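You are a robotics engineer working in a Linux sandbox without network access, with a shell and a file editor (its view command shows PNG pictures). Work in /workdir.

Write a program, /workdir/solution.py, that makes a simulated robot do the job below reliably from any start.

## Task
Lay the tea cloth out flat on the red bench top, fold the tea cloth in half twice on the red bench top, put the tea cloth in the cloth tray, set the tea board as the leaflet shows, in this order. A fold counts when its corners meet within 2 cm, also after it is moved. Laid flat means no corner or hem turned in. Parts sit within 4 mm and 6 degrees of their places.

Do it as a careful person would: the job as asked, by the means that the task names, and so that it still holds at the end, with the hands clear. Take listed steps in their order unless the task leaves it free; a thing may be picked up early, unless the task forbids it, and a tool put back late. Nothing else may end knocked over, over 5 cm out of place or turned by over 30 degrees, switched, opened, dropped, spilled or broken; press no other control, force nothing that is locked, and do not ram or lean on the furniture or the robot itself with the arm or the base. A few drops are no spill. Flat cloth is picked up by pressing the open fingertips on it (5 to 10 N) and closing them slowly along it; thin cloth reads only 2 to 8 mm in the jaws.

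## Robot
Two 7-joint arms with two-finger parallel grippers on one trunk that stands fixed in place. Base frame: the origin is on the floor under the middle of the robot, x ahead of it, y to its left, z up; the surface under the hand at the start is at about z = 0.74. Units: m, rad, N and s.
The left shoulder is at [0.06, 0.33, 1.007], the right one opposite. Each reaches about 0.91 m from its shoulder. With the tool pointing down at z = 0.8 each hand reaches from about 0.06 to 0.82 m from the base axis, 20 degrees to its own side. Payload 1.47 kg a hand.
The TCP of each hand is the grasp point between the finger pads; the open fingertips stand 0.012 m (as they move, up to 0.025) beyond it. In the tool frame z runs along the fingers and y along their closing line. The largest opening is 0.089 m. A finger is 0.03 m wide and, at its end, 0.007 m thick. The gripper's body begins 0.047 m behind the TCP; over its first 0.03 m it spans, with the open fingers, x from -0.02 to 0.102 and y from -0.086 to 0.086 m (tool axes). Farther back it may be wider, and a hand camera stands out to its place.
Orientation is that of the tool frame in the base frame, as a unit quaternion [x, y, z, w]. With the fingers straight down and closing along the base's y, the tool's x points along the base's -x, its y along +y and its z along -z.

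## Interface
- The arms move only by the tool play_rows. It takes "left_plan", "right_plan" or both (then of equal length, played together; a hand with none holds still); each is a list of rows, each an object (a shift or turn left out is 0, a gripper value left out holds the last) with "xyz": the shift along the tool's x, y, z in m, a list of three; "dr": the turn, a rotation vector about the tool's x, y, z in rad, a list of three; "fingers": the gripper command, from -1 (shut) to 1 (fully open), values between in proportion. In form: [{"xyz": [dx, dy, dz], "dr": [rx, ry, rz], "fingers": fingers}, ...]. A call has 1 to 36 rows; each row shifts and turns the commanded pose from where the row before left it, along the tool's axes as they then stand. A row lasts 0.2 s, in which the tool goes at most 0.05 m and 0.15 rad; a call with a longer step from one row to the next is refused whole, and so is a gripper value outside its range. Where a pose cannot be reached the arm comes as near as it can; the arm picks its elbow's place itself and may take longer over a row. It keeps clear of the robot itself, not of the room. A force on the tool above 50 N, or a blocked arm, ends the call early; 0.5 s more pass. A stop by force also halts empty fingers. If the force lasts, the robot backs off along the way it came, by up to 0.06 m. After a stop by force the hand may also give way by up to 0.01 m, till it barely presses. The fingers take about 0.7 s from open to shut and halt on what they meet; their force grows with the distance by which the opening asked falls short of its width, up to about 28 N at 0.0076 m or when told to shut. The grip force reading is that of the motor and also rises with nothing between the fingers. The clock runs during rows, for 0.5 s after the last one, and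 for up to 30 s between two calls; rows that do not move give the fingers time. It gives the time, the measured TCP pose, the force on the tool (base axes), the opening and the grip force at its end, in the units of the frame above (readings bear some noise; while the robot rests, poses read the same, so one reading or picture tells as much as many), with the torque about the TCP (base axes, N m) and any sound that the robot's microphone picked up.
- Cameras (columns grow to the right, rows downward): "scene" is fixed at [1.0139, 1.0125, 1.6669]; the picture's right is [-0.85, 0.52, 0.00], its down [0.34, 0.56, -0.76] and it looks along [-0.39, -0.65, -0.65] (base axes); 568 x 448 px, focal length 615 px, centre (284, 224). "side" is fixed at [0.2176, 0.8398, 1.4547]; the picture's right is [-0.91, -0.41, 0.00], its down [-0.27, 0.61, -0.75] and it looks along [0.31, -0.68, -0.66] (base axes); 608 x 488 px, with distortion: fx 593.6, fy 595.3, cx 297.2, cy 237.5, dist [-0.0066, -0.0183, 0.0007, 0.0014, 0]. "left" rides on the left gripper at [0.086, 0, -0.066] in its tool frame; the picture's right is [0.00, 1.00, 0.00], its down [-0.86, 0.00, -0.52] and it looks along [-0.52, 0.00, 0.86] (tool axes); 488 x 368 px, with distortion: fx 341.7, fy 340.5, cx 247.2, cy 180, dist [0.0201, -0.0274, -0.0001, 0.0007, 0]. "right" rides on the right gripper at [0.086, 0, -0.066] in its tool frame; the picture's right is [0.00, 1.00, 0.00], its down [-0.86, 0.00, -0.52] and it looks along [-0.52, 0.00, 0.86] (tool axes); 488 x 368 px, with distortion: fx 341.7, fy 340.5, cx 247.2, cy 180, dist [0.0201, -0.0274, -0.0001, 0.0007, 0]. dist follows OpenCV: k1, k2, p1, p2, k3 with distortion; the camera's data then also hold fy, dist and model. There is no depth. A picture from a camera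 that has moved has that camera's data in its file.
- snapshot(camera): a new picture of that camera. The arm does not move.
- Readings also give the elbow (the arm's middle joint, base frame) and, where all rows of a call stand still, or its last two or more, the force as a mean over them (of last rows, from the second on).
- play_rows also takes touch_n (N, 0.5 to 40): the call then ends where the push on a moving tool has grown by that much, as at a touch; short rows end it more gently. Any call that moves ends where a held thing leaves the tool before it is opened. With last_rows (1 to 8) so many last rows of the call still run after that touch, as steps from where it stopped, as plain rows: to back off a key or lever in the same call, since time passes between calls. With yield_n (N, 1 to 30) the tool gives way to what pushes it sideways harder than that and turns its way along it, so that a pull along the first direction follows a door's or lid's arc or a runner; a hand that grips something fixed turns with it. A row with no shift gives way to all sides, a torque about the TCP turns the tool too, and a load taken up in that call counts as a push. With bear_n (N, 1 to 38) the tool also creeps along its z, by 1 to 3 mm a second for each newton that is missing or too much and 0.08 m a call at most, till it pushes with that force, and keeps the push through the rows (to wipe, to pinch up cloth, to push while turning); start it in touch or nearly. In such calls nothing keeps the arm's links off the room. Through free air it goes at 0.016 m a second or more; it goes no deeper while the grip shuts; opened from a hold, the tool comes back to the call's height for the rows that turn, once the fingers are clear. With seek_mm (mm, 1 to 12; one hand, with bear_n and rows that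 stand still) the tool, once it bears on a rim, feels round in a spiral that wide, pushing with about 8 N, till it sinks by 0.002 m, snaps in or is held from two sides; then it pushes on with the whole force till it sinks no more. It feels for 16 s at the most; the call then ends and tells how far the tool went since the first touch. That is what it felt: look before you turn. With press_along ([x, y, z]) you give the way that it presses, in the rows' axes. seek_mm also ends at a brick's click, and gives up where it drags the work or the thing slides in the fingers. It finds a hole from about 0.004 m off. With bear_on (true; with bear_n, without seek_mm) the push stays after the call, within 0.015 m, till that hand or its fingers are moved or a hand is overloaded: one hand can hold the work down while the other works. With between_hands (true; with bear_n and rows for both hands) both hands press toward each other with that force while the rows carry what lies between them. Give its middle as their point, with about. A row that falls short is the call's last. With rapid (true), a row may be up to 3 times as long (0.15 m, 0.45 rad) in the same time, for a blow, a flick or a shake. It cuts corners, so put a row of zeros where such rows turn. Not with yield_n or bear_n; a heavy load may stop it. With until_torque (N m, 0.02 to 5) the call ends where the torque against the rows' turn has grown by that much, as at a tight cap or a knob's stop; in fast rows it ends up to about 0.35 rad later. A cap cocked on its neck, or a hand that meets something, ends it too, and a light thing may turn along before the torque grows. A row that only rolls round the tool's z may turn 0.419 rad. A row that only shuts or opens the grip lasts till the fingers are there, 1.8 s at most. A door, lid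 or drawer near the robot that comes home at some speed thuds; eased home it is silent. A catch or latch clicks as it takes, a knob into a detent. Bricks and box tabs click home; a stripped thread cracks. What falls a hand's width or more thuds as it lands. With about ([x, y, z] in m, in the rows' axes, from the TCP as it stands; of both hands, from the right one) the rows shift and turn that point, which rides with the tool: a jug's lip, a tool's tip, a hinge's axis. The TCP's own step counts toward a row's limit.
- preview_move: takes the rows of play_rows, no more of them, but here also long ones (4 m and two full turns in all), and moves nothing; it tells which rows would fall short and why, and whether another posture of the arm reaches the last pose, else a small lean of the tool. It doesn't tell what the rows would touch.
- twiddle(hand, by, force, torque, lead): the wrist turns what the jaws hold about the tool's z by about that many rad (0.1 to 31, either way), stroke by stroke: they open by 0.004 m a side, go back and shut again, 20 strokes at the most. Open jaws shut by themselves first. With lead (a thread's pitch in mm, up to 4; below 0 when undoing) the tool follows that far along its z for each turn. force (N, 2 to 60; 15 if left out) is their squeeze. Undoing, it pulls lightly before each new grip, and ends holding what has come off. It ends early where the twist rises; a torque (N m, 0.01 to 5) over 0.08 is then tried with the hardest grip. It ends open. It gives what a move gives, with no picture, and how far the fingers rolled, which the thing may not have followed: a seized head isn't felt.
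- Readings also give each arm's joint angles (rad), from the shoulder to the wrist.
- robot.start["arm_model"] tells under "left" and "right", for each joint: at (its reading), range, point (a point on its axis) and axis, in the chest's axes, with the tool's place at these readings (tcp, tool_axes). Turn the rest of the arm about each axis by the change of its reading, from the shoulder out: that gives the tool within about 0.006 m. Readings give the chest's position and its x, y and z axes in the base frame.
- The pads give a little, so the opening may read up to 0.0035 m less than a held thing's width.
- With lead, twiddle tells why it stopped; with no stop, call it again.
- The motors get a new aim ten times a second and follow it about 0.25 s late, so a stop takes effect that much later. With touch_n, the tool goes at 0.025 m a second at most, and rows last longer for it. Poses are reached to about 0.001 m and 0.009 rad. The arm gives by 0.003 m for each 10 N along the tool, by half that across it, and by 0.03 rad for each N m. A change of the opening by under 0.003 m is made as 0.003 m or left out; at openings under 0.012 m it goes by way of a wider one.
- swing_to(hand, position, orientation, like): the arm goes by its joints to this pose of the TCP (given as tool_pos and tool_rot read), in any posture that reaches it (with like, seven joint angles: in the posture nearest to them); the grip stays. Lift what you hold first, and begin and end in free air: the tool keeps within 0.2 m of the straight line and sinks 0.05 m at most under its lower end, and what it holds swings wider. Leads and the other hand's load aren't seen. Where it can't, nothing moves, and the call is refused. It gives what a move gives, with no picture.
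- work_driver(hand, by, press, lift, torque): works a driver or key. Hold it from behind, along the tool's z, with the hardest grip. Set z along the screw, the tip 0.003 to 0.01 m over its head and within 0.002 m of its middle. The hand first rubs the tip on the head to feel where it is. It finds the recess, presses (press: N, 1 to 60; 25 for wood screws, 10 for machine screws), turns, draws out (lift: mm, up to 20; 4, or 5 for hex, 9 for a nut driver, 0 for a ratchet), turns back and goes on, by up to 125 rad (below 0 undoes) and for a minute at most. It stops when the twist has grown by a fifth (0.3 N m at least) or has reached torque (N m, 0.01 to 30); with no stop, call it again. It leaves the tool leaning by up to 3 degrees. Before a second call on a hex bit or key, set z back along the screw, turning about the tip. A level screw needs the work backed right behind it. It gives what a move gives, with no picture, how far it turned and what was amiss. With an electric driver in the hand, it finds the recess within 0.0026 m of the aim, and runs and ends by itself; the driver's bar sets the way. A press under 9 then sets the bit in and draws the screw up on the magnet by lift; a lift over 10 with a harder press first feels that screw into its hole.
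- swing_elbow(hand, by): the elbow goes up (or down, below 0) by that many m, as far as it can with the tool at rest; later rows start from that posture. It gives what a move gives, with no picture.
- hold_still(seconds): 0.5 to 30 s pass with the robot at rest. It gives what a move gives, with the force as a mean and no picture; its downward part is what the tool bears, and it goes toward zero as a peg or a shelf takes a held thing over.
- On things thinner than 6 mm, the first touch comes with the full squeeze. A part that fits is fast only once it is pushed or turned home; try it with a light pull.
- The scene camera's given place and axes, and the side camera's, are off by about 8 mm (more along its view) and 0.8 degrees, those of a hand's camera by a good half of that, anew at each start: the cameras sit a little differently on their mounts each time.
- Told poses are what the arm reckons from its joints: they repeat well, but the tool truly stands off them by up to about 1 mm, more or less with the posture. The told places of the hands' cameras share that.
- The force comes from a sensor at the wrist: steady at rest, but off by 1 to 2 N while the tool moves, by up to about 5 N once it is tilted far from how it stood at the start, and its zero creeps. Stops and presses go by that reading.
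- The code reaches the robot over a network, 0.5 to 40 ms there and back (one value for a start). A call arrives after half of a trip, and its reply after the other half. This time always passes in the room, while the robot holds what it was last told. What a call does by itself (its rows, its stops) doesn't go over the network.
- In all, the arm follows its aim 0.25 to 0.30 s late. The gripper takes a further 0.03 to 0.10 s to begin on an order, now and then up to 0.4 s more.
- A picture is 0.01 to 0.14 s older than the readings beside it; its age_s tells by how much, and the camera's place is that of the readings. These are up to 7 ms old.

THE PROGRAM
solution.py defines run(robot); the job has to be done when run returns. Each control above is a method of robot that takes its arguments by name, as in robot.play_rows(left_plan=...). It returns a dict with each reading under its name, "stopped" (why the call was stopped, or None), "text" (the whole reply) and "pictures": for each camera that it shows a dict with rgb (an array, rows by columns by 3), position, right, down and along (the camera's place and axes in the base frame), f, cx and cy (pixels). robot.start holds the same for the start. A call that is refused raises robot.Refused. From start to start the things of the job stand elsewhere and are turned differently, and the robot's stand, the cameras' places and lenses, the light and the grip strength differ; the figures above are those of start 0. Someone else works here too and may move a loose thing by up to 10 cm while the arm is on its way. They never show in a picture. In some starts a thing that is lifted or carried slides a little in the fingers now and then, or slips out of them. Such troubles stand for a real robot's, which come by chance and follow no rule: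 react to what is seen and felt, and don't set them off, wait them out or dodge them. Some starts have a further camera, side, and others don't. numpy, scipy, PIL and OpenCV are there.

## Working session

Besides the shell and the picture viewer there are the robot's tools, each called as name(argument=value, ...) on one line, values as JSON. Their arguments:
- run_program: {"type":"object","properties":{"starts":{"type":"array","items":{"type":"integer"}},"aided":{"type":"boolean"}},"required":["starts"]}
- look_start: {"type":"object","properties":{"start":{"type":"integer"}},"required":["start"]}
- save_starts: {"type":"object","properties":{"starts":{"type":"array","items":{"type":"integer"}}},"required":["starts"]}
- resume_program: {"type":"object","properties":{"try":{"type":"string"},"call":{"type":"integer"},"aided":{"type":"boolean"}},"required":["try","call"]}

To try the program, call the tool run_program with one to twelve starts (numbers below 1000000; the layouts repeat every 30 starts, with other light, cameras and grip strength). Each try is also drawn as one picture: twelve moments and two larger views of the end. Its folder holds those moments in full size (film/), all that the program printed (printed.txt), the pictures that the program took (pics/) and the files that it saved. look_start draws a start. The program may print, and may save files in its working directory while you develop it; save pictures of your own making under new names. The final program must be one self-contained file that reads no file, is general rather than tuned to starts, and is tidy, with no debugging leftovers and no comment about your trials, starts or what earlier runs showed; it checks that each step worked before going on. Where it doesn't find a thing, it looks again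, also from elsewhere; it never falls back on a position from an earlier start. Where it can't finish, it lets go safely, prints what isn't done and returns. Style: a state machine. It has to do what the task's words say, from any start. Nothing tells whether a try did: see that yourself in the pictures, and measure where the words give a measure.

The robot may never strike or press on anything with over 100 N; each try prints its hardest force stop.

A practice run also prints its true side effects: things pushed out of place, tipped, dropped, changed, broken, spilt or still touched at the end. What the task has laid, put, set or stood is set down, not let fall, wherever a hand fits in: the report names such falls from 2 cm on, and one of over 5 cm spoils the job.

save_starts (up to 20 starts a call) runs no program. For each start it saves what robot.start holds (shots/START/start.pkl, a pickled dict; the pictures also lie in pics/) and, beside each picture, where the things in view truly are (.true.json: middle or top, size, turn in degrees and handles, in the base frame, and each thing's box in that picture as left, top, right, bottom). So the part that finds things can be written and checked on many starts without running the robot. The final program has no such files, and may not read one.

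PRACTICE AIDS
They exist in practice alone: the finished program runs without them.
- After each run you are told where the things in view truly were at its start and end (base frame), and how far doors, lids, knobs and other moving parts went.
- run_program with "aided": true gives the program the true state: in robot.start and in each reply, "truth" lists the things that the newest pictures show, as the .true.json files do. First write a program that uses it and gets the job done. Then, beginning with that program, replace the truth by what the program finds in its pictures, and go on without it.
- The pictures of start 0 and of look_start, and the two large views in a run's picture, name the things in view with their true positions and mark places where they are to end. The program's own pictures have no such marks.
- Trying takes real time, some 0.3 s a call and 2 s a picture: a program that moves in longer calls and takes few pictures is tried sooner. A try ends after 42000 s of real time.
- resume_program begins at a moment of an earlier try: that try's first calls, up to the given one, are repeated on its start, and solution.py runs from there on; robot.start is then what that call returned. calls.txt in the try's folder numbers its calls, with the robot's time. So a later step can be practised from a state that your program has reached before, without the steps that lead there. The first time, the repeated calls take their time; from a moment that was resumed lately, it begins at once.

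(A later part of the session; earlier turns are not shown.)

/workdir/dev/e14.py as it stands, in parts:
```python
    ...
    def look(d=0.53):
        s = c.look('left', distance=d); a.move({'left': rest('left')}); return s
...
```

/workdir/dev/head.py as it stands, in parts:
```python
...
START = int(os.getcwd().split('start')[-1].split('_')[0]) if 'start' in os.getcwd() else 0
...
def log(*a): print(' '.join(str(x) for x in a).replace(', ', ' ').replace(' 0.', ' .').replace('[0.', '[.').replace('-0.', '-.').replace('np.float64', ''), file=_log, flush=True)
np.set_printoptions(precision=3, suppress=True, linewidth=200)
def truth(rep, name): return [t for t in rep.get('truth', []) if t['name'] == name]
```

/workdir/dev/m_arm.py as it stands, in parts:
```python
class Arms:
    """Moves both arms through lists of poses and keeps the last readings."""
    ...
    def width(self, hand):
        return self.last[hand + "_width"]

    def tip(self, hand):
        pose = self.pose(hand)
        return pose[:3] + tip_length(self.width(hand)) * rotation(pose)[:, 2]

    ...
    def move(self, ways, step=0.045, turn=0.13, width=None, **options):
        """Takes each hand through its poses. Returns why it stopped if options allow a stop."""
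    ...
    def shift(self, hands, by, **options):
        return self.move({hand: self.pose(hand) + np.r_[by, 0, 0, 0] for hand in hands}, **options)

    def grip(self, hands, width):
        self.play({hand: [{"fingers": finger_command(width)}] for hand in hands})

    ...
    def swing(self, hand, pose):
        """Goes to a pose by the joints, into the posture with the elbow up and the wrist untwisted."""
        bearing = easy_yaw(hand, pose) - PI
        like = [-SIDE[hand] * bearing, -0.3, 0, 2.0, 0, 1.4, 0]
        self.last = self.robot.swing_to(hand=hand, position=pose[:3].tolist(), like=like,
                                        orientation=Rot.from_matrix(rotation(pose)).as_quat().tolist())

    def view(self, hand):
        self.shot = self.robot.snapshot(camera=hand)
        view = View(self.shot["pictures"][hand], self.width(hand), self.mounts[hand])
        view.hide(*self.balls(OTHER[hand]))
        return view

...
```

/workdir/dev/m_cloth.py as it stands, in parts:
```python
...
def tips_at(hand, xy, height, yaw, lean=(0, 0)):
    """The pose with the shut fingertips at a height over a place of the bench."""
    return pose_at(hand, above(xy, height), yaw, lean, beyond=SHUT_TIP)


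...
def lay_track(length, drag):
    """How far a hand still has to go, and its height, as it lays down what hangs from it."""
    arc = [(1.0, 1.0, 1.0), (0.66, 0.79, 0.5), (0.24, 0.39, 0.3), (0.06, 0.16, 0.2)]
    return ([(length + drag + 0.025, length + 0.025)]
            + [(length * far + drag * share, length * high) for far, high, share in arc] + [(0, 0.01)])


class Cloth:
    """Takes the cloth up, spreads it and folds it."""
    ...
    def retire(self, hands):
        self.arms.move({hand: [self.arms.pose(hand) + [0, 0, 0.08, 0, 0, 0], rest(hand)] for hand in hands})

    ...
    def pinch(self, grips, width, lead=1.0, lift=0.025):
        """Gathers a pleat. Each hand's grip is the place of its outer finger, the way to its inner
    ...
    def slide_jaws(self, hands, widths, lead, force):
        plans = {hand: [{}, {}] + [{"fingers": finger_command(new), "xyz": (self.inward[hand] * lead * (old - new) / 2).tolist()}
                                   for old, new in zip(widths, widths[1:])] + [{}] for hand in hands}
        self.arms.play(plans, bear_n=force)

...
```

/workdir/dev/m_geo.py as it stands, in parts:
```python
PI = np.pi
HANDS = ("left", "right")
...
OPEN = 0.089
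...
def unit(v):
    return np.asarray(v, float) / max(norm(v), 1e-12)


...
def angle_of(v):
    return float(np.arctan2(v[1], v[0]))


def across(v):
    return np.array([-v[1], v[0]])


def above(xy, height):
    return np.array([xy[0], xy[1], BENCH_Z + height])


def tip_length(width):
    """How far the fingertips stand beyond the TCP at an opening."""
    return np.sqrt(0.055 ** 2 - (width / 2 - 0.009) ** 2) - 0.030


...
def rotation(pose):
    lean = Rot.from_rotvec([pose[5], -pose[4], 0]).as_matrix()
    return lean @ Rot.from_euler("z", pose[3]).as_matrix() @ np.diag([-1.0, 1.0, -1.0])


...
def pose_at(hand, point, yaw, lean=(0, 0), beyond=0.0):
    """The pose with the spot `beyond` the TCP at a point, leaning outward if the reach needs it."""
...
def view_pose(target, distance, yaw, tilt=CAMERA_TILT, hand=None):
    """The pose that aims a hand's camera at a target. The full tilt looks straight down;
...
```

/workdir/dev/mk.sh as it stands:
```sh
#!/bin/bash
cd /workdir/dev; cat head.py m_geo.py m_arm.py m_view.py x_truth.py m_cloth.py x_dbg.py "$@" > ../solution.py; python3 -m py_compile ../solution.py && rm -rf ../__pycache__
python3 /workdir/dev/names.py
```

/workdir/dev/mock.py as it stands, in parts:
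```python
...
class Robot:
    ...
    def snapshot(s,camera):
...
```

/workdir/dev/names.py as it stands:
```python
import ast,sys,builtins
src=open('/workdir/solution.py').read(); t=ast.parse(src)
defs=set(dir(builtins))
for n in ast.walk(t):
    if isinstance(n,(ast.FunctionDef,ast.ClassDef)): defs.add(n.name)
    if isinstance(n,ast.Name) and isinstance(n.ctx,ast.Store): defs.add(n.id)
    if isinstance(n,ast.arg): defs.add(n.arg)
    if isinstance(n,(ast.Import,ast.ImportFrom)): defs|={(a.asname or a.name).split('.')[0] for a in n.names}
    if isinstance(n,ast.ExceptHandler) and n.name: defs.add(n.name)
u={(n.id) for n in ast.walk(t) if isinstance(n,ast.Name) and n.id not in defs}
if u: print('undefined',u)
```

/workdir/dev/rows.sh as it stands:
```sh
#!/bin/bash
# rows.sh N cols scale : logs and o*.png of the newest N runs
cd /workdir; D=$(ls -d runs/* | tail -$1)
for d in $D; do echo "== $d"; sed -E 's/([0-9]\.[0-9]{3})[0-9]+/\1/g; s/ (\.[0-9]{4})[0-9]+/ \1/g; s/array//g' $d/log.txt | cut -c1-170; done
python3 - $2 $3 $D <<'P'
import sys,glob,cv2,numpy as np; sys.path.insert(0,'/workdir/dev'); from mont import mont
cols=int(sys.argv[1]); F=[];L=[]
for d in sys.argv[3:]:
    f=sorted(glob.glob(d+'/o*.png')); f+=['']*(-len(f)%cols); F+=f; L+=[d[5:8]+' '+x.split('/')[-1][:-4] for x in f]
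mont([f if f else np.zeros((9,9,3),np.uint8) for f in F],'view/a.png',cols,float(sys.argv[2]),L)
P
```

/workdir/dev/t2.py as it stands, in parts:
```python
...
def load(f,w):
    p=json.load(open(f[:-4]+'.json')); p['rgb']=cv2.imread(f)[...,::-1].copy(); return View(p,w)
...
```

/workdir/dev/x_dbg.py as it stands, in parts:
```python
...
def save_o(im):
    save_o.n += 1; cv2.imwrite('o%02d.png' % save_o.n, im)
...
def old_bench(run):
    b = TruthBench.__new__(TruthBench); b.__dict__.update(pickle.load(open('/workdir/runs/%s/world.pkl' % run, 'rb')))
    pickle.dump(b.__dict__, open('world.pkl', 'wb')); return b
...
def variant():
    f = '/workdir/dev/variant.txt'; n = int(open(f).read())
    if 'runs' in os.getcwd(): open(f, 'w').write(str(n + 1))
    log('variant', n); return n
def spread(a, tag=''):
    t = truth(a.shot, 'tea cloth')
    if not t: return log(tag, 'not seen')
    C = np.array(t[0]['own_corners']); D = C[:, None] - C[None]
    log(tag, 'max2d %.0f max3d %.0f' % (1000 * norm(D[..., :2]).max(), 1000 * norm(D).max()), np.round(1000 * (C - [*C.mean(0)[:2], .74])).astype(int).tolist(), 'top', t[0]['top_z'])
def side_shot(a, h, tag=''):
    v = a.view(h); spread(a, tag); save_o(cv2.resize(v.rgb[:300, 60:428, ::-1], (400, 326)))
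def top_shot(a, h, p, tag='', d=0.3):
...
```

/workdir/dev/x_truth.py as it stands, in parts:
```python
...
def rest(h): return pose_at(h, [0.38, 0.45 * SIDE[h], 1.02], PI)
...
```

View /workdir/view/a.png

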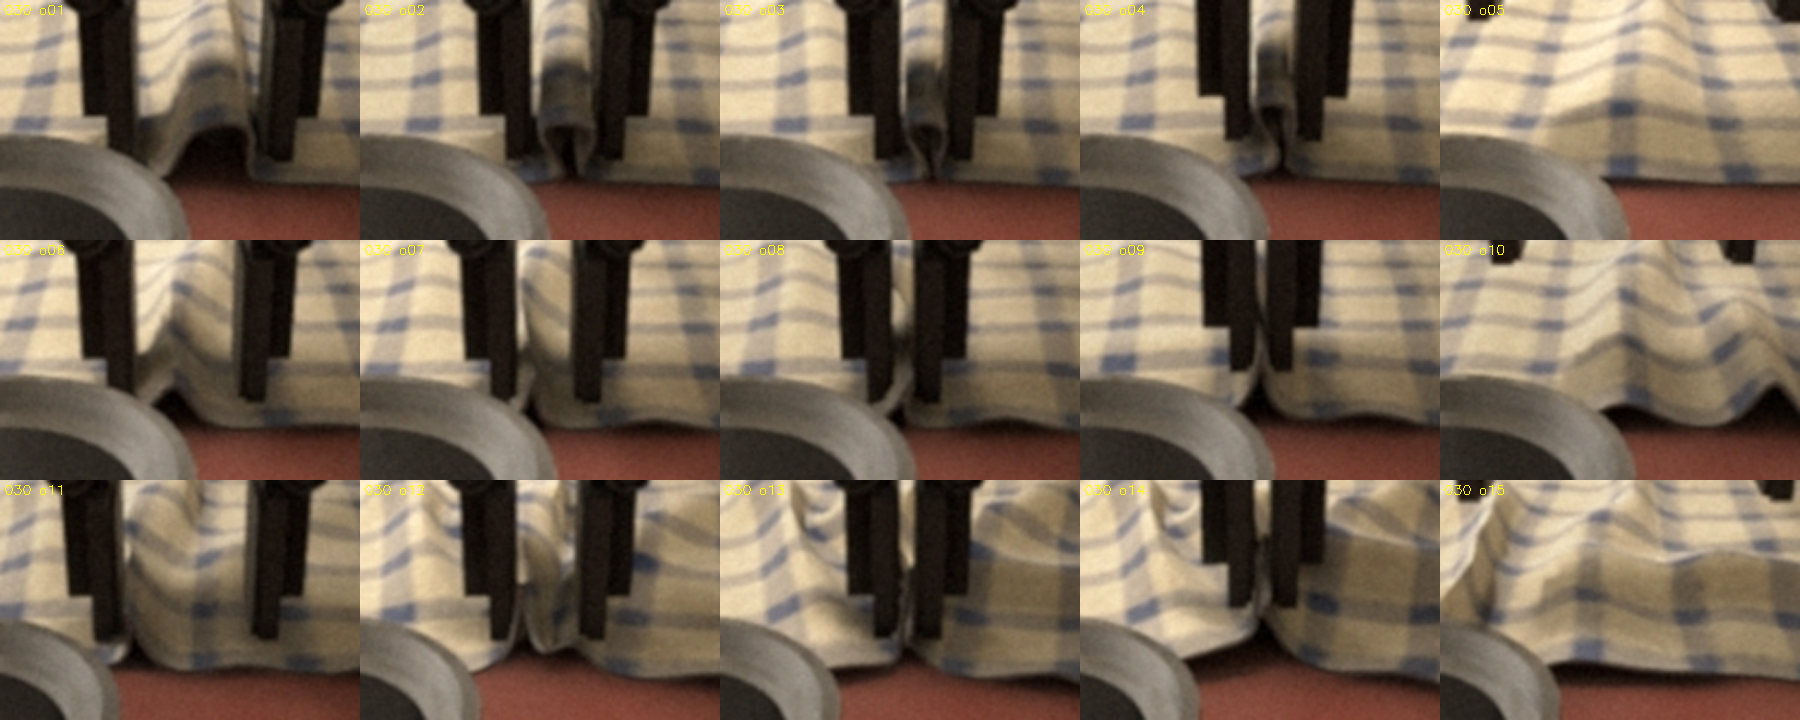

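```bash
cd /workdir
cat > dev/e19.py <<'E'
def go(robot):
    a = Arms(robot); b = old_bench('017_start%d' % START); c = Cloth(a, b); V = variant()
    a.mounts = pickle.load(open('/workdir/runs/020_start54/mounts.pkl', 'rb'))
    for h in HANDS: a.swing(h, rest(h))
    h, g = 'left', 'right'; Y = np.array([0, 1.0]); y0, y1 = -0.094, 0.204
    x = [0.56, 0.56][V]; w = 0.05; way = [Y, -Y][V]; y = [y0, y1][V]; yaw = [PI, 0.0][V]
    c.pinch({h: (np.array([x, y]) + 0.008 * way, way, PI)}, w, 1, 0.01)
    back = 0.012 + w; L = 0.297 - back
    if V == 1: way = -Y
    f = 0.055 + 0.07 * way[1]
    def T(s, z): return tips_at(h, [x, f + way[1] * s], z, PI)
    a.move({h: [tips_at(h, a.tip(h)[:2] + 0.05 * way, 0.12, PI), tips_at(h, [x, 0.055], L + 0.04, PI), T(-0.17, L + 0.04), T(-0.17, L + 0.02)]}, step=0.03)
    a.move({g: view_pose(above([x, 0.05], 0.06), 0.36, PI / 2, -0.45)}, width=OPEN); side_shot(a, g, 'hang')
    a.move({h: [T(-0.17, L + 0.02) , T(-0.07, 0.8 * L), T(0.02, 0.5 * L), T(0.04, 0.088)]}, step=0.02); side_shot(a, g, 'half')
    C = np.array(truth(a.shot, 'tea cloth')[0]['own_corners']); free = C[np.argsort(C[:, 2])[:2]].mean(0); log('free', free, 'planned', f - way[1] * 0.149)
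    s1 = (free[1] - f) * way[1] + back; R = 0.149 - back; s0 = s1 + R
    a.move({h: [T(s0 + 0.01, R + 0.008)] + [T(s0 - R * np.sin(t), 0.012 + R * np.cos(t)) for t in (0.4, 0.8, 1.2, 1.57)]}, step=0.015); side_shot(a, g, 'down')
    a.move({h: T(s1, 0.005)}, step=0.01); c.slide_jaws([h], np.r_[0.003, np.arange(0.012, w + 0.008, 0.006)], 1, 6); a.shift([h], [0, 0, 0.04], step=0.02)
    side_shot(a, g, 'free'); c.retire(HANDS); top_shot(a, h, [0.55, 0.055], 'end')
E
dev/mk.sh e19.py; for v in 0 1; do echo $v > dev/variant.txt; python3 dev/mock.py 54 2>&1 | grep -v max2d| tail -4 | cut -c1-160; done; echo 0 > dev/variant.txt
```

```text
variant 0
held t 9.0 | l [ .56  -.032  .741] F[. . .] w0.003 
free [.637 .    .742] planned -.023999999999999994
calls 15 time 33.1
GAP -0.051 [ 0.56  -0.114  0.856  3.142  0.    -0.   ] [ 0.56  -0.146  0.974  1.571  0.     0.45 ]
GAP -0.066 [ 0.56  -0.129  0.857  3.142  0.    -0.   ] [ 0.56  -0.146  0.974  1.571  0.     0.45 ]
GAP -0.079 [ 0.56  -0.144  0.858  3.142  0.    -0.   ] [ 0.56  -0.146  0.974  1.571  0.     0.45 ]
calls 15 time 33.5
```

```bash
cd /workdir; sed -i "s/view_pose(above(\[x, 0.05\], 0.06), 0.36, PI \/ 2, -0.45)/view_pose(above([x, 0.04], 0.08), 0.46, PI \/ 2, -0.55)/" dev/e19.py; dev/mk.sh e19.py; echo 0 > dev/variant.txt
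```

```text
(no output)
```

resume_program(try="runs/021_start54", call=181, aided=true)

```text
start 54: the program ran to its end; ended at 356 s after 20 calls; force stops 0; side effects: none; picture: runs/031_start54/film.png
truly, at the start (base frame, m): tea cloth middle [0.564, 0.074, 0.756], its own corners [[0.572, 0.166, 0.745], [0.509, 0.107, 0.742], [0.489, 0.039, 0.751], [0.618, 0.04, 0.741]], 25% lying open; red bench top top [0.675, 0.08, 0.74], turned -90.0 degrees; tray top [0.604, 0.427, 0.745], turned -98.0 degrees; tea board middle [0.38, 0.402, 0.751], turned -89.0 degrees; brewing pot middle [0.358, -0.353, 0.771], turned -105.0 degrees; leaf caddy middle [0.76, -0.22, 0.772], turned 23.0 degrees; tasting cup middle [0.332, 0.196, 0.759], turned 97.0 degrees; tasting cup middle [0.605, -0.215, 0.759], turned 14.0 degrees; tasting cup middle [0.357, 0.045, 0.759], turned -95.0 degrees; tasting cup middle [0.635, -0.443, 0.759], turned -17.0 degrees; tea strainer middle [0.478, -0.196, 0.762], turned -110.0 degrees; pot lid middle [0.369, -0.26, 0.755], turned 165.0 degrees; cloth tray middle [0.604, 0.427, 0.749], turned -98.0 degrees
truly, at the end (base frame, m): tea cloth middle [0.53, 0.01, 0.752], its own corners [[0.569, -0.042, 0.756], [0.618, 0.0, 0.745], [0.607, -0.08, 0.741], [0.556, -0.018, 0.741]], 29% lying open; red bench top top [0.675, 0.08, 0.74], turned -90.0 degrees; tray top [0.604, 0.427, 0.745], turned -98.0 degrees; tea board middle [0.38, 0.402, 0.751], turned -89.0 degrees; brewing pot middle [0.358, -0.353, 0.771], turned -105.0 degrees; leaf caddy middle [0.76, -0.22, 0.772], turned 23.0 degrees; tasting cup middle [0.331, 0.582, 0.759], turned 166.0 degrees; tasting cup middle [0.605, -0.215, 0.759], turned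 14.0 degrees; tasting cup middle [0.449, -0.275, 0.759], turned -123.0 degrees; tasting cup middle [0.635, -0.443, 0.759], turned -17.0 degrees; tea strainer middle [0.478, -0.196, 0.762], turned -110.0 degrees; pot lid middle [0.369, -0.26, 0.755], turned 165.0 degrees; leaflet middle [0.875, 0.063, 0.873], turned -81.0 degrees; cloth tray middle [0.604, 0.427, 0.749], turned -98.0 degrees
```

resume_program(try="runs/021_start54", call=181, aided=true)

```text
start 54: the program ran to its end; ended at 356 s after 20 calls; force stops 0; side effects: none; picture: runs/032_start54/film.png
truly, at the start (base frame, m): tea cloth middle [0.564, 0.074, 0.756], its own corners [[0.572, 0.166, 0.745], [0.509, 0.107, 0.742], [0.489, 0.039, 0.751], [0.618, 0.04, 0.741]], 25% lying open; red bench top top [0.675, 0.08, 0.74], turned -90.0 degrees; tray top [0.604, 0.427, 0.745], turned -98.0 degrees; tea board middle [0.38, 0.402, 0.751], turned -89.0 degrees; brewing pot middle [0.358, -0.353, 0.771], turned -105.0 degrees; leaf caddy middle [0.76, -0.22, 0.772], turned 23.0 degrees; tasting cup middle [0.332, 0.196, 0.759], turned 97.0 degrees; tasting cup middle [0.605, -0.215, 0.759], turned 14.0 degrees; tasting cup middle [0.357, 0.045, 0.759], turned -95.0 degrees; tasting cup middle [0.635, -0.443, 0.759], turned -17.0 degrees; tea strainer middle [0.478, -0.196, 0.762], turned -110.0 degrees; pot lid middle [0.369, -0.26, 0.755], turned 165.0 degrees; cloth tray middle [0.604, 0.427, 0.749], turned -98.0 degrees
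truly, at the end (base frame, m): tea cloth middle [0.559, 0.056, 0.749], its own corners [[0.638, 0.132, 0.744], [0.629, 0.104, 0.741], [0.61, 0.079, 0.744], [0.602, 0.066, 0.743]], 24% lying open; red bench top top [0.675, 0.08, 0.74], turned -90.0 degrees; tray top [0.604, 0.427, 0.745], turned -98.0 degrees; tea board middle [0.38, 0.402, 0.751], turned -89.0 degrees; brewing pot middle [0.358, -0.353, 0.771], turned -105.0 degrees; leaf caddy middle [0.76, -0.22, 0.772], turned 23.0 degrees; tasting cup middle [0.331, 0.582, 0.759], turned 166.0 degrees; tasting cup middle [0.605, -0.215, 0.759], turned 14.0 degrees; tasting cup middle [0.449, -0.275, 0.759], turned -123.0 degrees; tasting cup middle [0.635, -0.443, 0.759], turned -17.0 degrees; tea strainer middle [0.478, -0.196, 0.762], turned -110.0 degrees; pot lid middle [0.369, -0.26, 0.755], turned 165.0 degrees; leaflet middle [0.875, 0.063, 0.873], turned -81.0 degrees; cloth tray middle [0.604, 0.427, 0.749], turned -98.0 degrees
```

```bash
cd /workdir; dev/rows.sh 2 5 0.85
```

```text
== runs/031_start54
variant 0
held t 330.0 | l [ .557 -.033  .746] F[-.1  .   .4] w0.010 
hang max2d 109 max3d 259 [[-12 -32 73] [27 -27 236] [16 -7 13] [-30 66 1]] top 1.009
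half max2d 179 max3d 192 [[-12 -28 18] [25 107 71] [18 -72 1] [-30 -7 1]] top .847
free [ .581 -.006  .741] planned -.023999999999999994
down max2d 81 max3d 81 [[-13 -3 16] [22 28 1] [20 -44 1] [-29 20 1]] top .791
free max2d 81 max3d 81 [[-18 -7 16] [31 35 5] [20 -45 1] [-31 17 1]] top .791
end max2d 81 max3d 81 [[-18 -7 16] [31 35 5] [20 -45 1] [-31 17 1]] top .791
== runs/032_start54
variant 1
held t 329.1 | l [.561 .145 .747] F[-.2  .3  .3] w0.007 
hang max2d 41 max3d 237 [[9 -8 17] [-4 -22 18] [0 9 253] [-5 19 226]] top 1.016
half max2d 180 max3d 198 [[10 93 1] [4 65 1] [-4 -86 84] [-10 -72 60]] top .848
free [.626 .118 .741] planned .1339
down max2d 76 max3d 76 [[13 40 1] [7 11 1] [-6 -20 10] [-13 -32 4]] top .784
free max2d 75 max3d 75 [[18 37 4] [9 9 1] [-10 -16 4] [-18 -29 3]] top .786
end max2d 75 max3d 75 [[18 37 4] [9 9 1] [-10 -16 4] [-18 -29 3]] top .786
```

View /workdir/view/a.png

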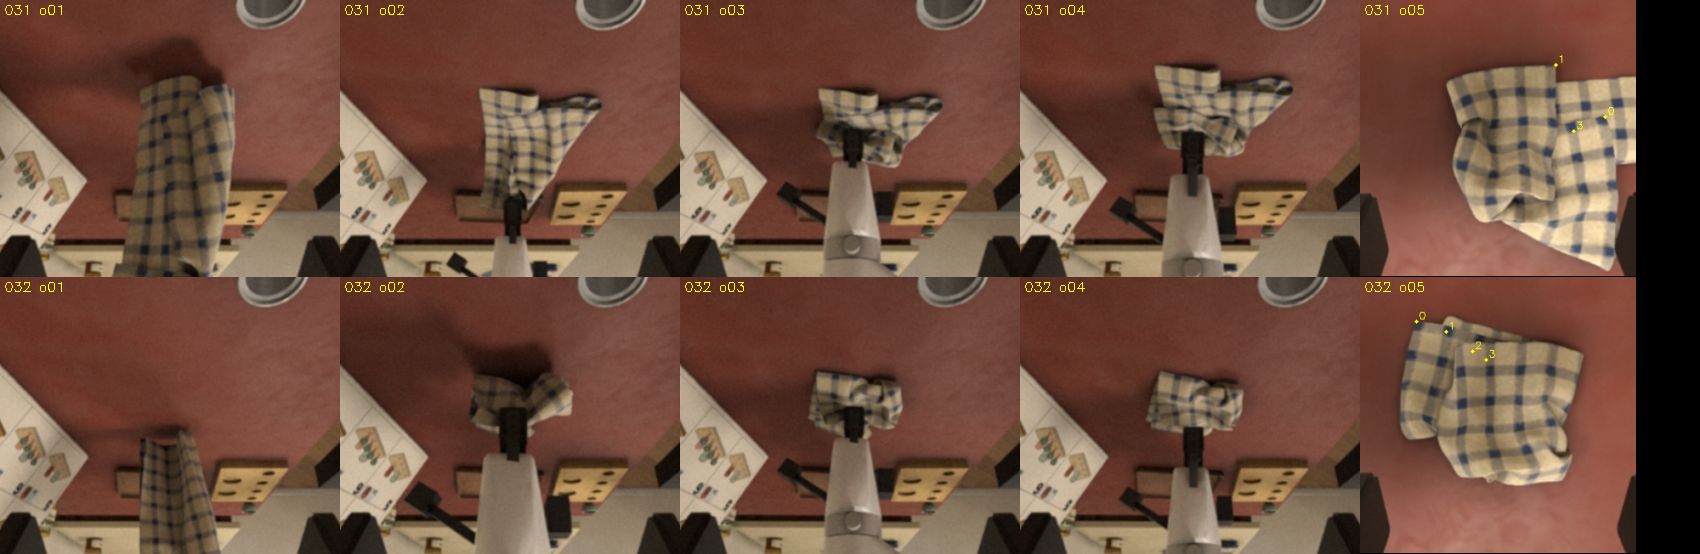

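```bash
cd /workdir
cat > dev/e20.py <<'E'
def line_fold(c, ends, way, yaws, outs, w, end_shift, trail, lean, tag):
    a = c.arms; H = list(ends)
    a.move({k: [pose_at(k, above(ends[k] - 0.25 * outs[k], 0.13), yaws[k], outs[k]), pose_at(k, above(ends[k], 0.04), yaws[k], outs[k], tip_length(w))] for k in H}, width=w)
    for k in H: a.shift([k], [0, 0, -0.048], step=0.005, touch_n=3); c.inward[k] = np.zeros(3)
    c.slide_jaws(H, np.r_[np.arange(w, 0.0125, -0.006), 0], 0, 9); a.shift(H, [0, 0, 0.01]); log(tag, 'widths', [round(1000 * a.width(k), 1) for k in H])
    track = lay_track(0.149 - w / 2 + 0.008, 0.03)
    P = {k: [tips_at(k, ends[k] + end_shift + trail * far, max(high, 0.02), yaws[k], outs[k] + trail * lean * (1 - (high - 0.01) / track[0][1])) for far, high in track] for k in H}
    a.move({k: [tips_at(k, a.tip(k), 0.19, yaws[k], outs[k]), P[k][0] + [0, 0, 0.03, 0, 0, 0], P[k][0]] for k in H}, step=0.03)
    a.shot = a.robot.snapshot(camera='scene'); spread(a, 'hang')
    a.move({k: P[k][1:] for k in H}, step=0.02)
    a.grip(H, 0.016)
    a.move({k: [P[k][-1] - np.r_[0.03 * rotation(P[k][-1])[:, 2], 0, 0, 0], tips_at(k, ends[k] + end_shift - 0.04 * trail - 0.25 * outs[k], 0.13, yaws[k], outs[k])] for k in H}, step=0.02)
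    for k in H[::-1]: a.move({k: rest(k)})
def go(robot):
    a = Arms(robot); b = old_bench('017_start%d' % START); c = Cloth(a, b); V = variant()
    a.mounts = pickle.load(open('/workdir/runs/020_start54/mounts.pkl', 'rb'))
    w1, w2 = [(0.04, 0.06), (0.046, 0.046), (0.034, 0.04)][V]
    X, Y = np.eye(2); Z = np.zeros(2)
    line_fold(c, {'left': np.array([0.5045, 0.176]), 'right': np.array([0.5055, -0.094])}, X, {'left': -PI / 2, 'right': PI / 2}, {h: Z for h in HANDS}, w1, -0.02 * X, -X, 0.8, 'first')
    a.move({'right': [view_pose(above([0.47, -0.1], 0.1), 0.2, PI / 2, -0.5), view_pose(above([0.47, -0.1], 0.01), 0.2, PI / 2, -0.45)]}, width=OPEN)
    v = a.view('right'); spread(a, 'once'); save_o(cv2.resize(v.rgb[::-1, ::-1, ::-1][70:270, 124:364], None, fx=1.6, fy=1.6)); a.move({'right': rest('right')})
    s = c.look('left', distance=0.45); a.move({'left': rest('left')})
    M = (s.quad + np.roll(s.quad, 1, 0)) / 2; far, near = M[np.argmax(M[:, 0])], M[np.argmin(M[:, 0])]; u = unit(far - near)
    line_fold(c, {'left': far - 0.012 * u, 'right': near + 0.012 * u}, across(u), {'left': angle_of(-u), 'right': angle_of(u)}, {'left': -0.2 * u, 'right': 0.2 * u}, w2, 0.08 * Y, -across(u), 0.7, 'second')
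    top_shot(a, 'left', (far + near) / 2 + 0.03 * Y, 'end')
E
dev/mk.sh e20.py; echo 0 > dev/variant.txt; python3 dev/mock.py 54 2>&1 | tail -6 | cut -c1-160; echo 0 > dev/variant.txt
```

```text
   cloth [[.6375 .1475 .742] [.6375 -.1475 .742] [.3425 -.1475 .742] [.3425 .1475 .742]] open .5 top .742
  o2 sides [.307 .293 .297 .308] area 1.044 cuts [.002 .05  .002 .003] true [.295 .295 .295 .295] [.417 .417]
second widths [3.0 3.0]
hang not seen
end max2d 417 max3d 417 [[147 148 2] [147 -148 2] [-147 -148 2] [-147 148 2]] top .742
calls 28 time 78.80000000000001
```

resume_program(try="runs/018_start54", call=140, aided=true)

```text
start 54: the program ran to its end; ended at 354 s after 32 calls; force stops 0; side effects: none; picture: runs/033_start54/film.png
truly, at the start (base frame, m): tea cloth middle [0.564, 0.074, 0.756], its own corners [[0.572, 0.166, 0.745], [0.509, 0.107, 0.742], [0.489, 0.039, 0.751], [0.618, 0.04, 0.741]], 25% lying open; red bench top top [0.675, 0.08, 0.74], turned -90.0 degrees; tray top [0.604, 0.427, 0.745], turned -98.0 degrees; tea board middle [0.38, 0.402, 0.751], turned -89.0 degrees; brewing pot middle [0.358, -0.353, 0.771], turned -105.0 degrees; leaf caddy middle [0.76, -0.22, 0.772], turned 23.0 degrees; tasting cup middle [0.332, 0.196, 0.759], turned 97.0 degrees; tasting cup middle [0.605, -0.215, 0.759], turned 14.0 degrees; tasting cup middle [0.357, 0.045, 0.759], turned -95.0 degrees; tasting cup middle [0.635, -0.443, 0.759], turned -17.0 degrees; tea strainer middle [0.478, -0.196, 0.762], turned -110.0 degrees; pot lid middle [0.369, -0.26, 0.755], turned 165.0 degrees; cloth tray middle [0.604, 0.427, 0.749], turned -98.0 degrees
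truly, at the end (base frame, m): tea cloth middle [0.423, 0.075, 0.746], its own corners [[0.351, 0.007, 0.751], [0.359, -0.003, 0.742], [0.361, -0.002, 0.741], [0.352, 0.019, 0.742]], 26% lying open; red bench top top [0.675, 0.08, 0.74], turned -90.0 degrees; tray top [0.604, 0.427, 0.745], turned -98.0 degrees; tea board middle [0.38, 0.402, 0.751], turned -89.0 degrees; brewing pot middle [0.358, -0.353, 0.771], turned -105.0 degrees; leaf caddy middle [0.76, -0.22, 0.772], turned 23.0 degrees; tasting cup middle [0.331, 0.582, 0.759], turned 166.0 degrees; tasting cup middle [0.605, -0.215, 0.759], turned 14.0 degrees; tasting cup middle [0.449, -0.275, 0.759], turned -123.0 degrees; tasting cup middle [0.635, -0.443, 0.759], turned -17.0 degrees; tea strainer middle [0.478, -0.196, 0.762], turned -110.0 degrees; pot lid middle [0.369, -0.26, 0.755], turned 165.0 degrees
```

resume_program(try="runs/018_start54", call=140, aided=true)

```text
start 54: the program ran to its end; ended at 356 s after 32 calls; force stops 0; side effects: none; picture: runs/034_start54/film.png
truly, at the start (base frame, m): tea cloth middle [0.564, 0.074, 0.756], its own corners [[0.572, 0.166, 0.745], [0.509, 0.107, 0.742], [0.489, 0.039, 0.751], [0.618, 0.04, 0.741]], 25% lying open; red bench top top [0.675, 0.08, 0.74], turned -90.0 degrees; tray top [0.604, 0.427, 0.745], turned -98.0 degrees; tea board middle [0.38, 0.402, 0.751], turned -89.0 degrees; brewing pot middle [0.358, -0.353, 0.771], turned -105.0 degrees; leaf caddy middle [0.76, -0.22, 0.772], turned 23.0 degrees; tasting cup middle [0.332, 0.196, 0.759], turned 97.0 degrees; tasting cup middle [0.605, -0.215, 0.759], turned 14.0 degrees; tasting cup middle [0.357, 0.045, 0.759], turned -95.0 degrees;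 tasting cup middle [0.635, -0.443, 0.759], turned -17.0 degrees; tea strainer middle [0.478, -0.196, 0.762], turned -110.0 degrees; pot lid middle [0.369, -0.26, 0.755], turned 165.0 degrees; cloth tray middle [0.604, 0.427, 0.749], turned -98.0 degrees
truly, at the end (base frame, m): tea cloth middle [0.434, 0.052, 0.746], its own corners [[0.357, -0.013, 0.747], [0.407, -0.05, 0.744], [0.4, -0.046, 0.741], [0.353, -0.003, 0.746]], 30% lying open; red bench top top [0.675, 0.08, 0.74], turned -90.0 degrees; tray top [0.604, 0.427, 0.745], turned -98.0 degrees; tea board middle [0.38, 0.402, 0.751], turned -89.0 degrees; brewing pot middle [0.358, -0.353, 0.771], turned -105.0 degrees; leaf caddy middle [0.76, -0.22, 0.772], turned 23.0 degrees; tasting cup middle [0.331, 0.582, 0.759], turned 166.0 degrees; tasting cup middle [0.605, -0.215, 0.759], turned 14.0 degrees; tasting cup middle [0.449, -0.275, 0.759], turned -123.0 degrees; tasting cup middle [0.635, -0.443, 0.759], turned -17.0 degrees; tea strainer middle [0.478, -0.196, 0.762], turned -110.0 degrees; pot lid middle [0.369, -0.26, 0.755], turned 165.0 degrees
```

```bash
cd /workdir; dev/rows.sh 2 3 1
```

```text
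== runs/033_start54
variant 0
first widths [2.4 2.4]
hang max2d 297 max3d 297 [[-8 -146 31] [9 -149 29] [0 148 27] [-1 148 32]] top .916
once max2d 299 max3d 299 [[1 -146 9] [2 -150 1] [-2 146 1] [-2 149 3]] top .756
   cloth [[.356 -.107 .749] [.357 -.111 .741] [.353 .185 .741] [.353 .188 .743]] open .49 top .756
  o2 sides [.147 .299 .147 .294] area .510 cuts [.005 .006 .004 .001] true [.295 .009 .296 .004] [.292 .299]
second widths [4.0 4.4]
hang max2d 28 max3d 33 [[-6 -14 49] [1 -9 31] [2 11 29] [4 13 36]] top .909
end max2d 23 max3d 23 [[-5 2 11] [3 -8 2] [5 -7 1] [-4 14 2]] top .769
== runs/034_start54
variant 1
first widths [2.4 2.4]
hang max2d 297 max3d 297 [[-12 -146 29] [8 -149 29] [3 147 24] [1 148 29]] top .913
once max2d 299 max3d 299 [[1 -146 9] [1 -150 1] [-1 148 1] [-2 149 2]] top .756
   cloth [[.356 -.107 .749] [.356 -.111 .741] [.354 .187 .741] [.353 .188 .742]] open .5 top .756
  o2 sides [.148 .299 .146 .294] area .510 cuts [.006 .006 .002 .001] true [.295 .009 .298 .002] [.294 .299]
second widths [3.5 2.9]
hang max2d 50 max3d 58 [[-20 -11 29] [24 -7 1] [18 4 1] [-21 14 30]] top .914
end max2d 72 max3d 72 [[-22 15 7] [28 -22 4] [21 -18 1] [-26 25 6]] top .77
```

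View /workdir/view/a.png

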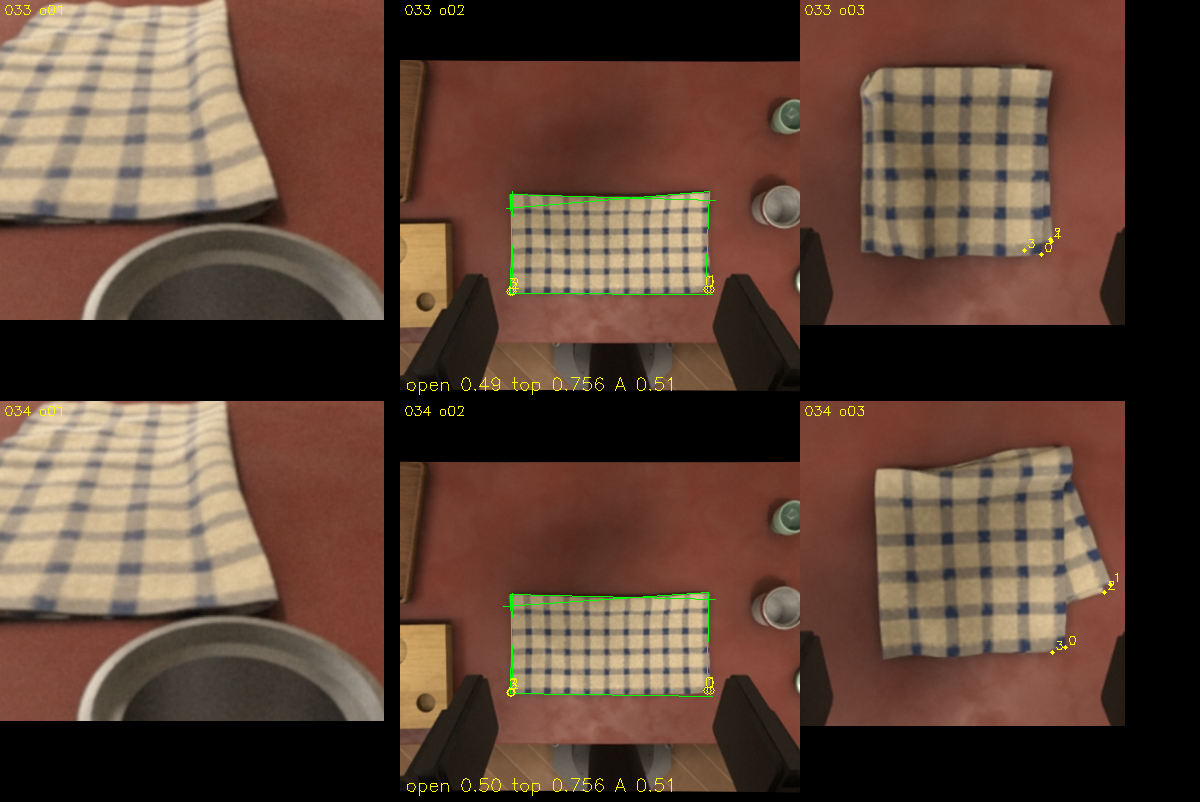

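```bash
cd /workdir
sed -n 1,60p runs/033_start54/calls.txt | tail -0; tail -22 runs/033_start54/calls.txt | tr '\n' ';'
cat > dev/e21.py <<'E'
def sp(a, tag):
    a.shot = a.robot.snapshot(camera='scene'); t = truth(a.shot, 'tea cloth')
    if t:
        C = 1000 * np.array(t[0]['own_corners']); log(tag, 'outer-inner', np.round(C[0] - C[1]), np.round(C[3] - C[2]), 'y', np.round(C[:, 1]))
def line_fold(c, ends, yaws, outs, w, force, last, end_shift, trail, lean, tag, length=0.135):
    a = c.arms; H = list(ends)
    a.move({k: [pose_at(k, above(ends[k] - 0.25 * outs[k], 0.13), yaws[k], outs[k]), pose_at(k, above(ends[k], 0.04), yaws[k], outs[k], tip_length(w))] for k in H}, width=w)
    for k in H: a.shift([k], [0, 0, -0.048], step=0.005, touch_n=3); c.inward[k] = np.zeros(3)
    W = np.arange(w, 0.0125, -0.006)
    c.slide_jaws(H, W, 0, force); sp(a, 'w12')
    c.slide_jaws(H, np.r_[W[-1], last], 0, force); sp(a, 'shut'); a.shift(H, [0, 0, 0.01]); log(tag, 'widths', [round(1000 * a.width(k), 1) for k in H])
    track = lay_track(length, 0.03)
    P = {k: [tips_at(k, ends[k] + end_shift + trail * far, max(high, 0.02), yaws[k], outs[k] + trail * lean * (1 - (high - 0.01) / track[0][1])) for far, high in track] for k in H}
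    a.move({k: [tips_at(k, a.tip(k), length + 0.055, yaws[k], outs[k]), P[k][0] + [0, 0, 0.03, 0, 0, 0], P[k][0]] for k in H}, step=0.03)
    a.shot = a.robot.snapshot(camera='scene'); spread(a, 'hang')
    a.move({k: P[k][1:] for k in H}, step=0.02)
    a.grip(H, 0.016)
    a.move({k: [P[k][-1] - np.r_[0.035 * rotation(P[k][-1])[:, 2], 0, 0, 0], tips_at(k, ends[k] + end_shift - 0.04 * trail - 0.25 * outs[k], 0.13, yaws[k], outs[k])] for k in H}, step=0.02)
    for k in H[::-1]: a.move({k: rest(k)})
def go(robot):
    a = Arms(robot); b = old_bench('017_start%d' % START); c = Cloth(a, b); V = variant()
    a.mounts = pickle.load(open('/workdir/runs/020_start54/mounts.pkl', 'rb'))
    X, Y = np.eye(2); Z = np.zeros(2)
    far, near = np.array([0.502, 0.038]), np.array([0.355, 0.038]); u = X
    w, force, last, inset = [(0.06, 25, 0, None), (0.078, 12, 0, None), (0.06, 9, 0, 0.018), (0.06, 9, 0, 0.075), (0.06, 9, 0.007, None)][V]; log(w, force, last, inset)
    if inset is None: line_fold(c, {'left': far - 0.012 * u, 'right': near + 0.012 * u}, {'left': PI, 'right': 0.0}, {'left': -0.2 * u, 'right': 0.2 * u}, w, force, last, 0.08 * Y, -Y, 0.7, 'second')
    else: line_fold(c, {'left': far - inset * u}, {'left': PI}, {'left': Z}, w, force, last, 0.08 * Y, -Y, 0.7, 'second', np.hypot(0.125, 0.135 - inset))
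    top_shot(a, 'left', (far + near) / 2 + 0.03 * Y, 'end')
E
dev/mk.sh e21.py; for v in 0 2; do echo $v > dev/variant.txt; python3 dev/mock.py 54 2>&1 | tail -3 | cut -c1-160; done; echo 0 > dev/variant.txt
```

```text
151 297.6 s play_rows;152 300.7 s play_rows;153 304.2 s play_rows;154 304.2 s snapshot;155 307.4 s play_rows;156 309.7 s play_rows;157 309.7 s snapshot;158 312.5 s play_rows;159 318.6 s play_rows;160 321.0 s play_rows;161 323.3 s play_rows;162 331.0 s play_rows;163 332.3 s play_rows;164 335.4 s play_rows;165 335.4 s snapshot;166 339.0 s play_rows;167 339.9 s play_rows;168 342.2 s play_rows;169 347.8 s play_rows;170 350.7 s play_rows;171 353.8 s play_rows;172 353.8 s snapshot;hang not seen
end max2d 417 max3d 417 [[147 148 2] [147 -148 2] [-147 -148 2] [-147 148 2]] top .742
calls 13 time 34.699999999999996
hang not seen
end max2d 417 max3d 417 [[147 148 2] [147 -148 2] [-147 -148 2] [-147 148 2]] top .742
calls 11 time 27.5
```

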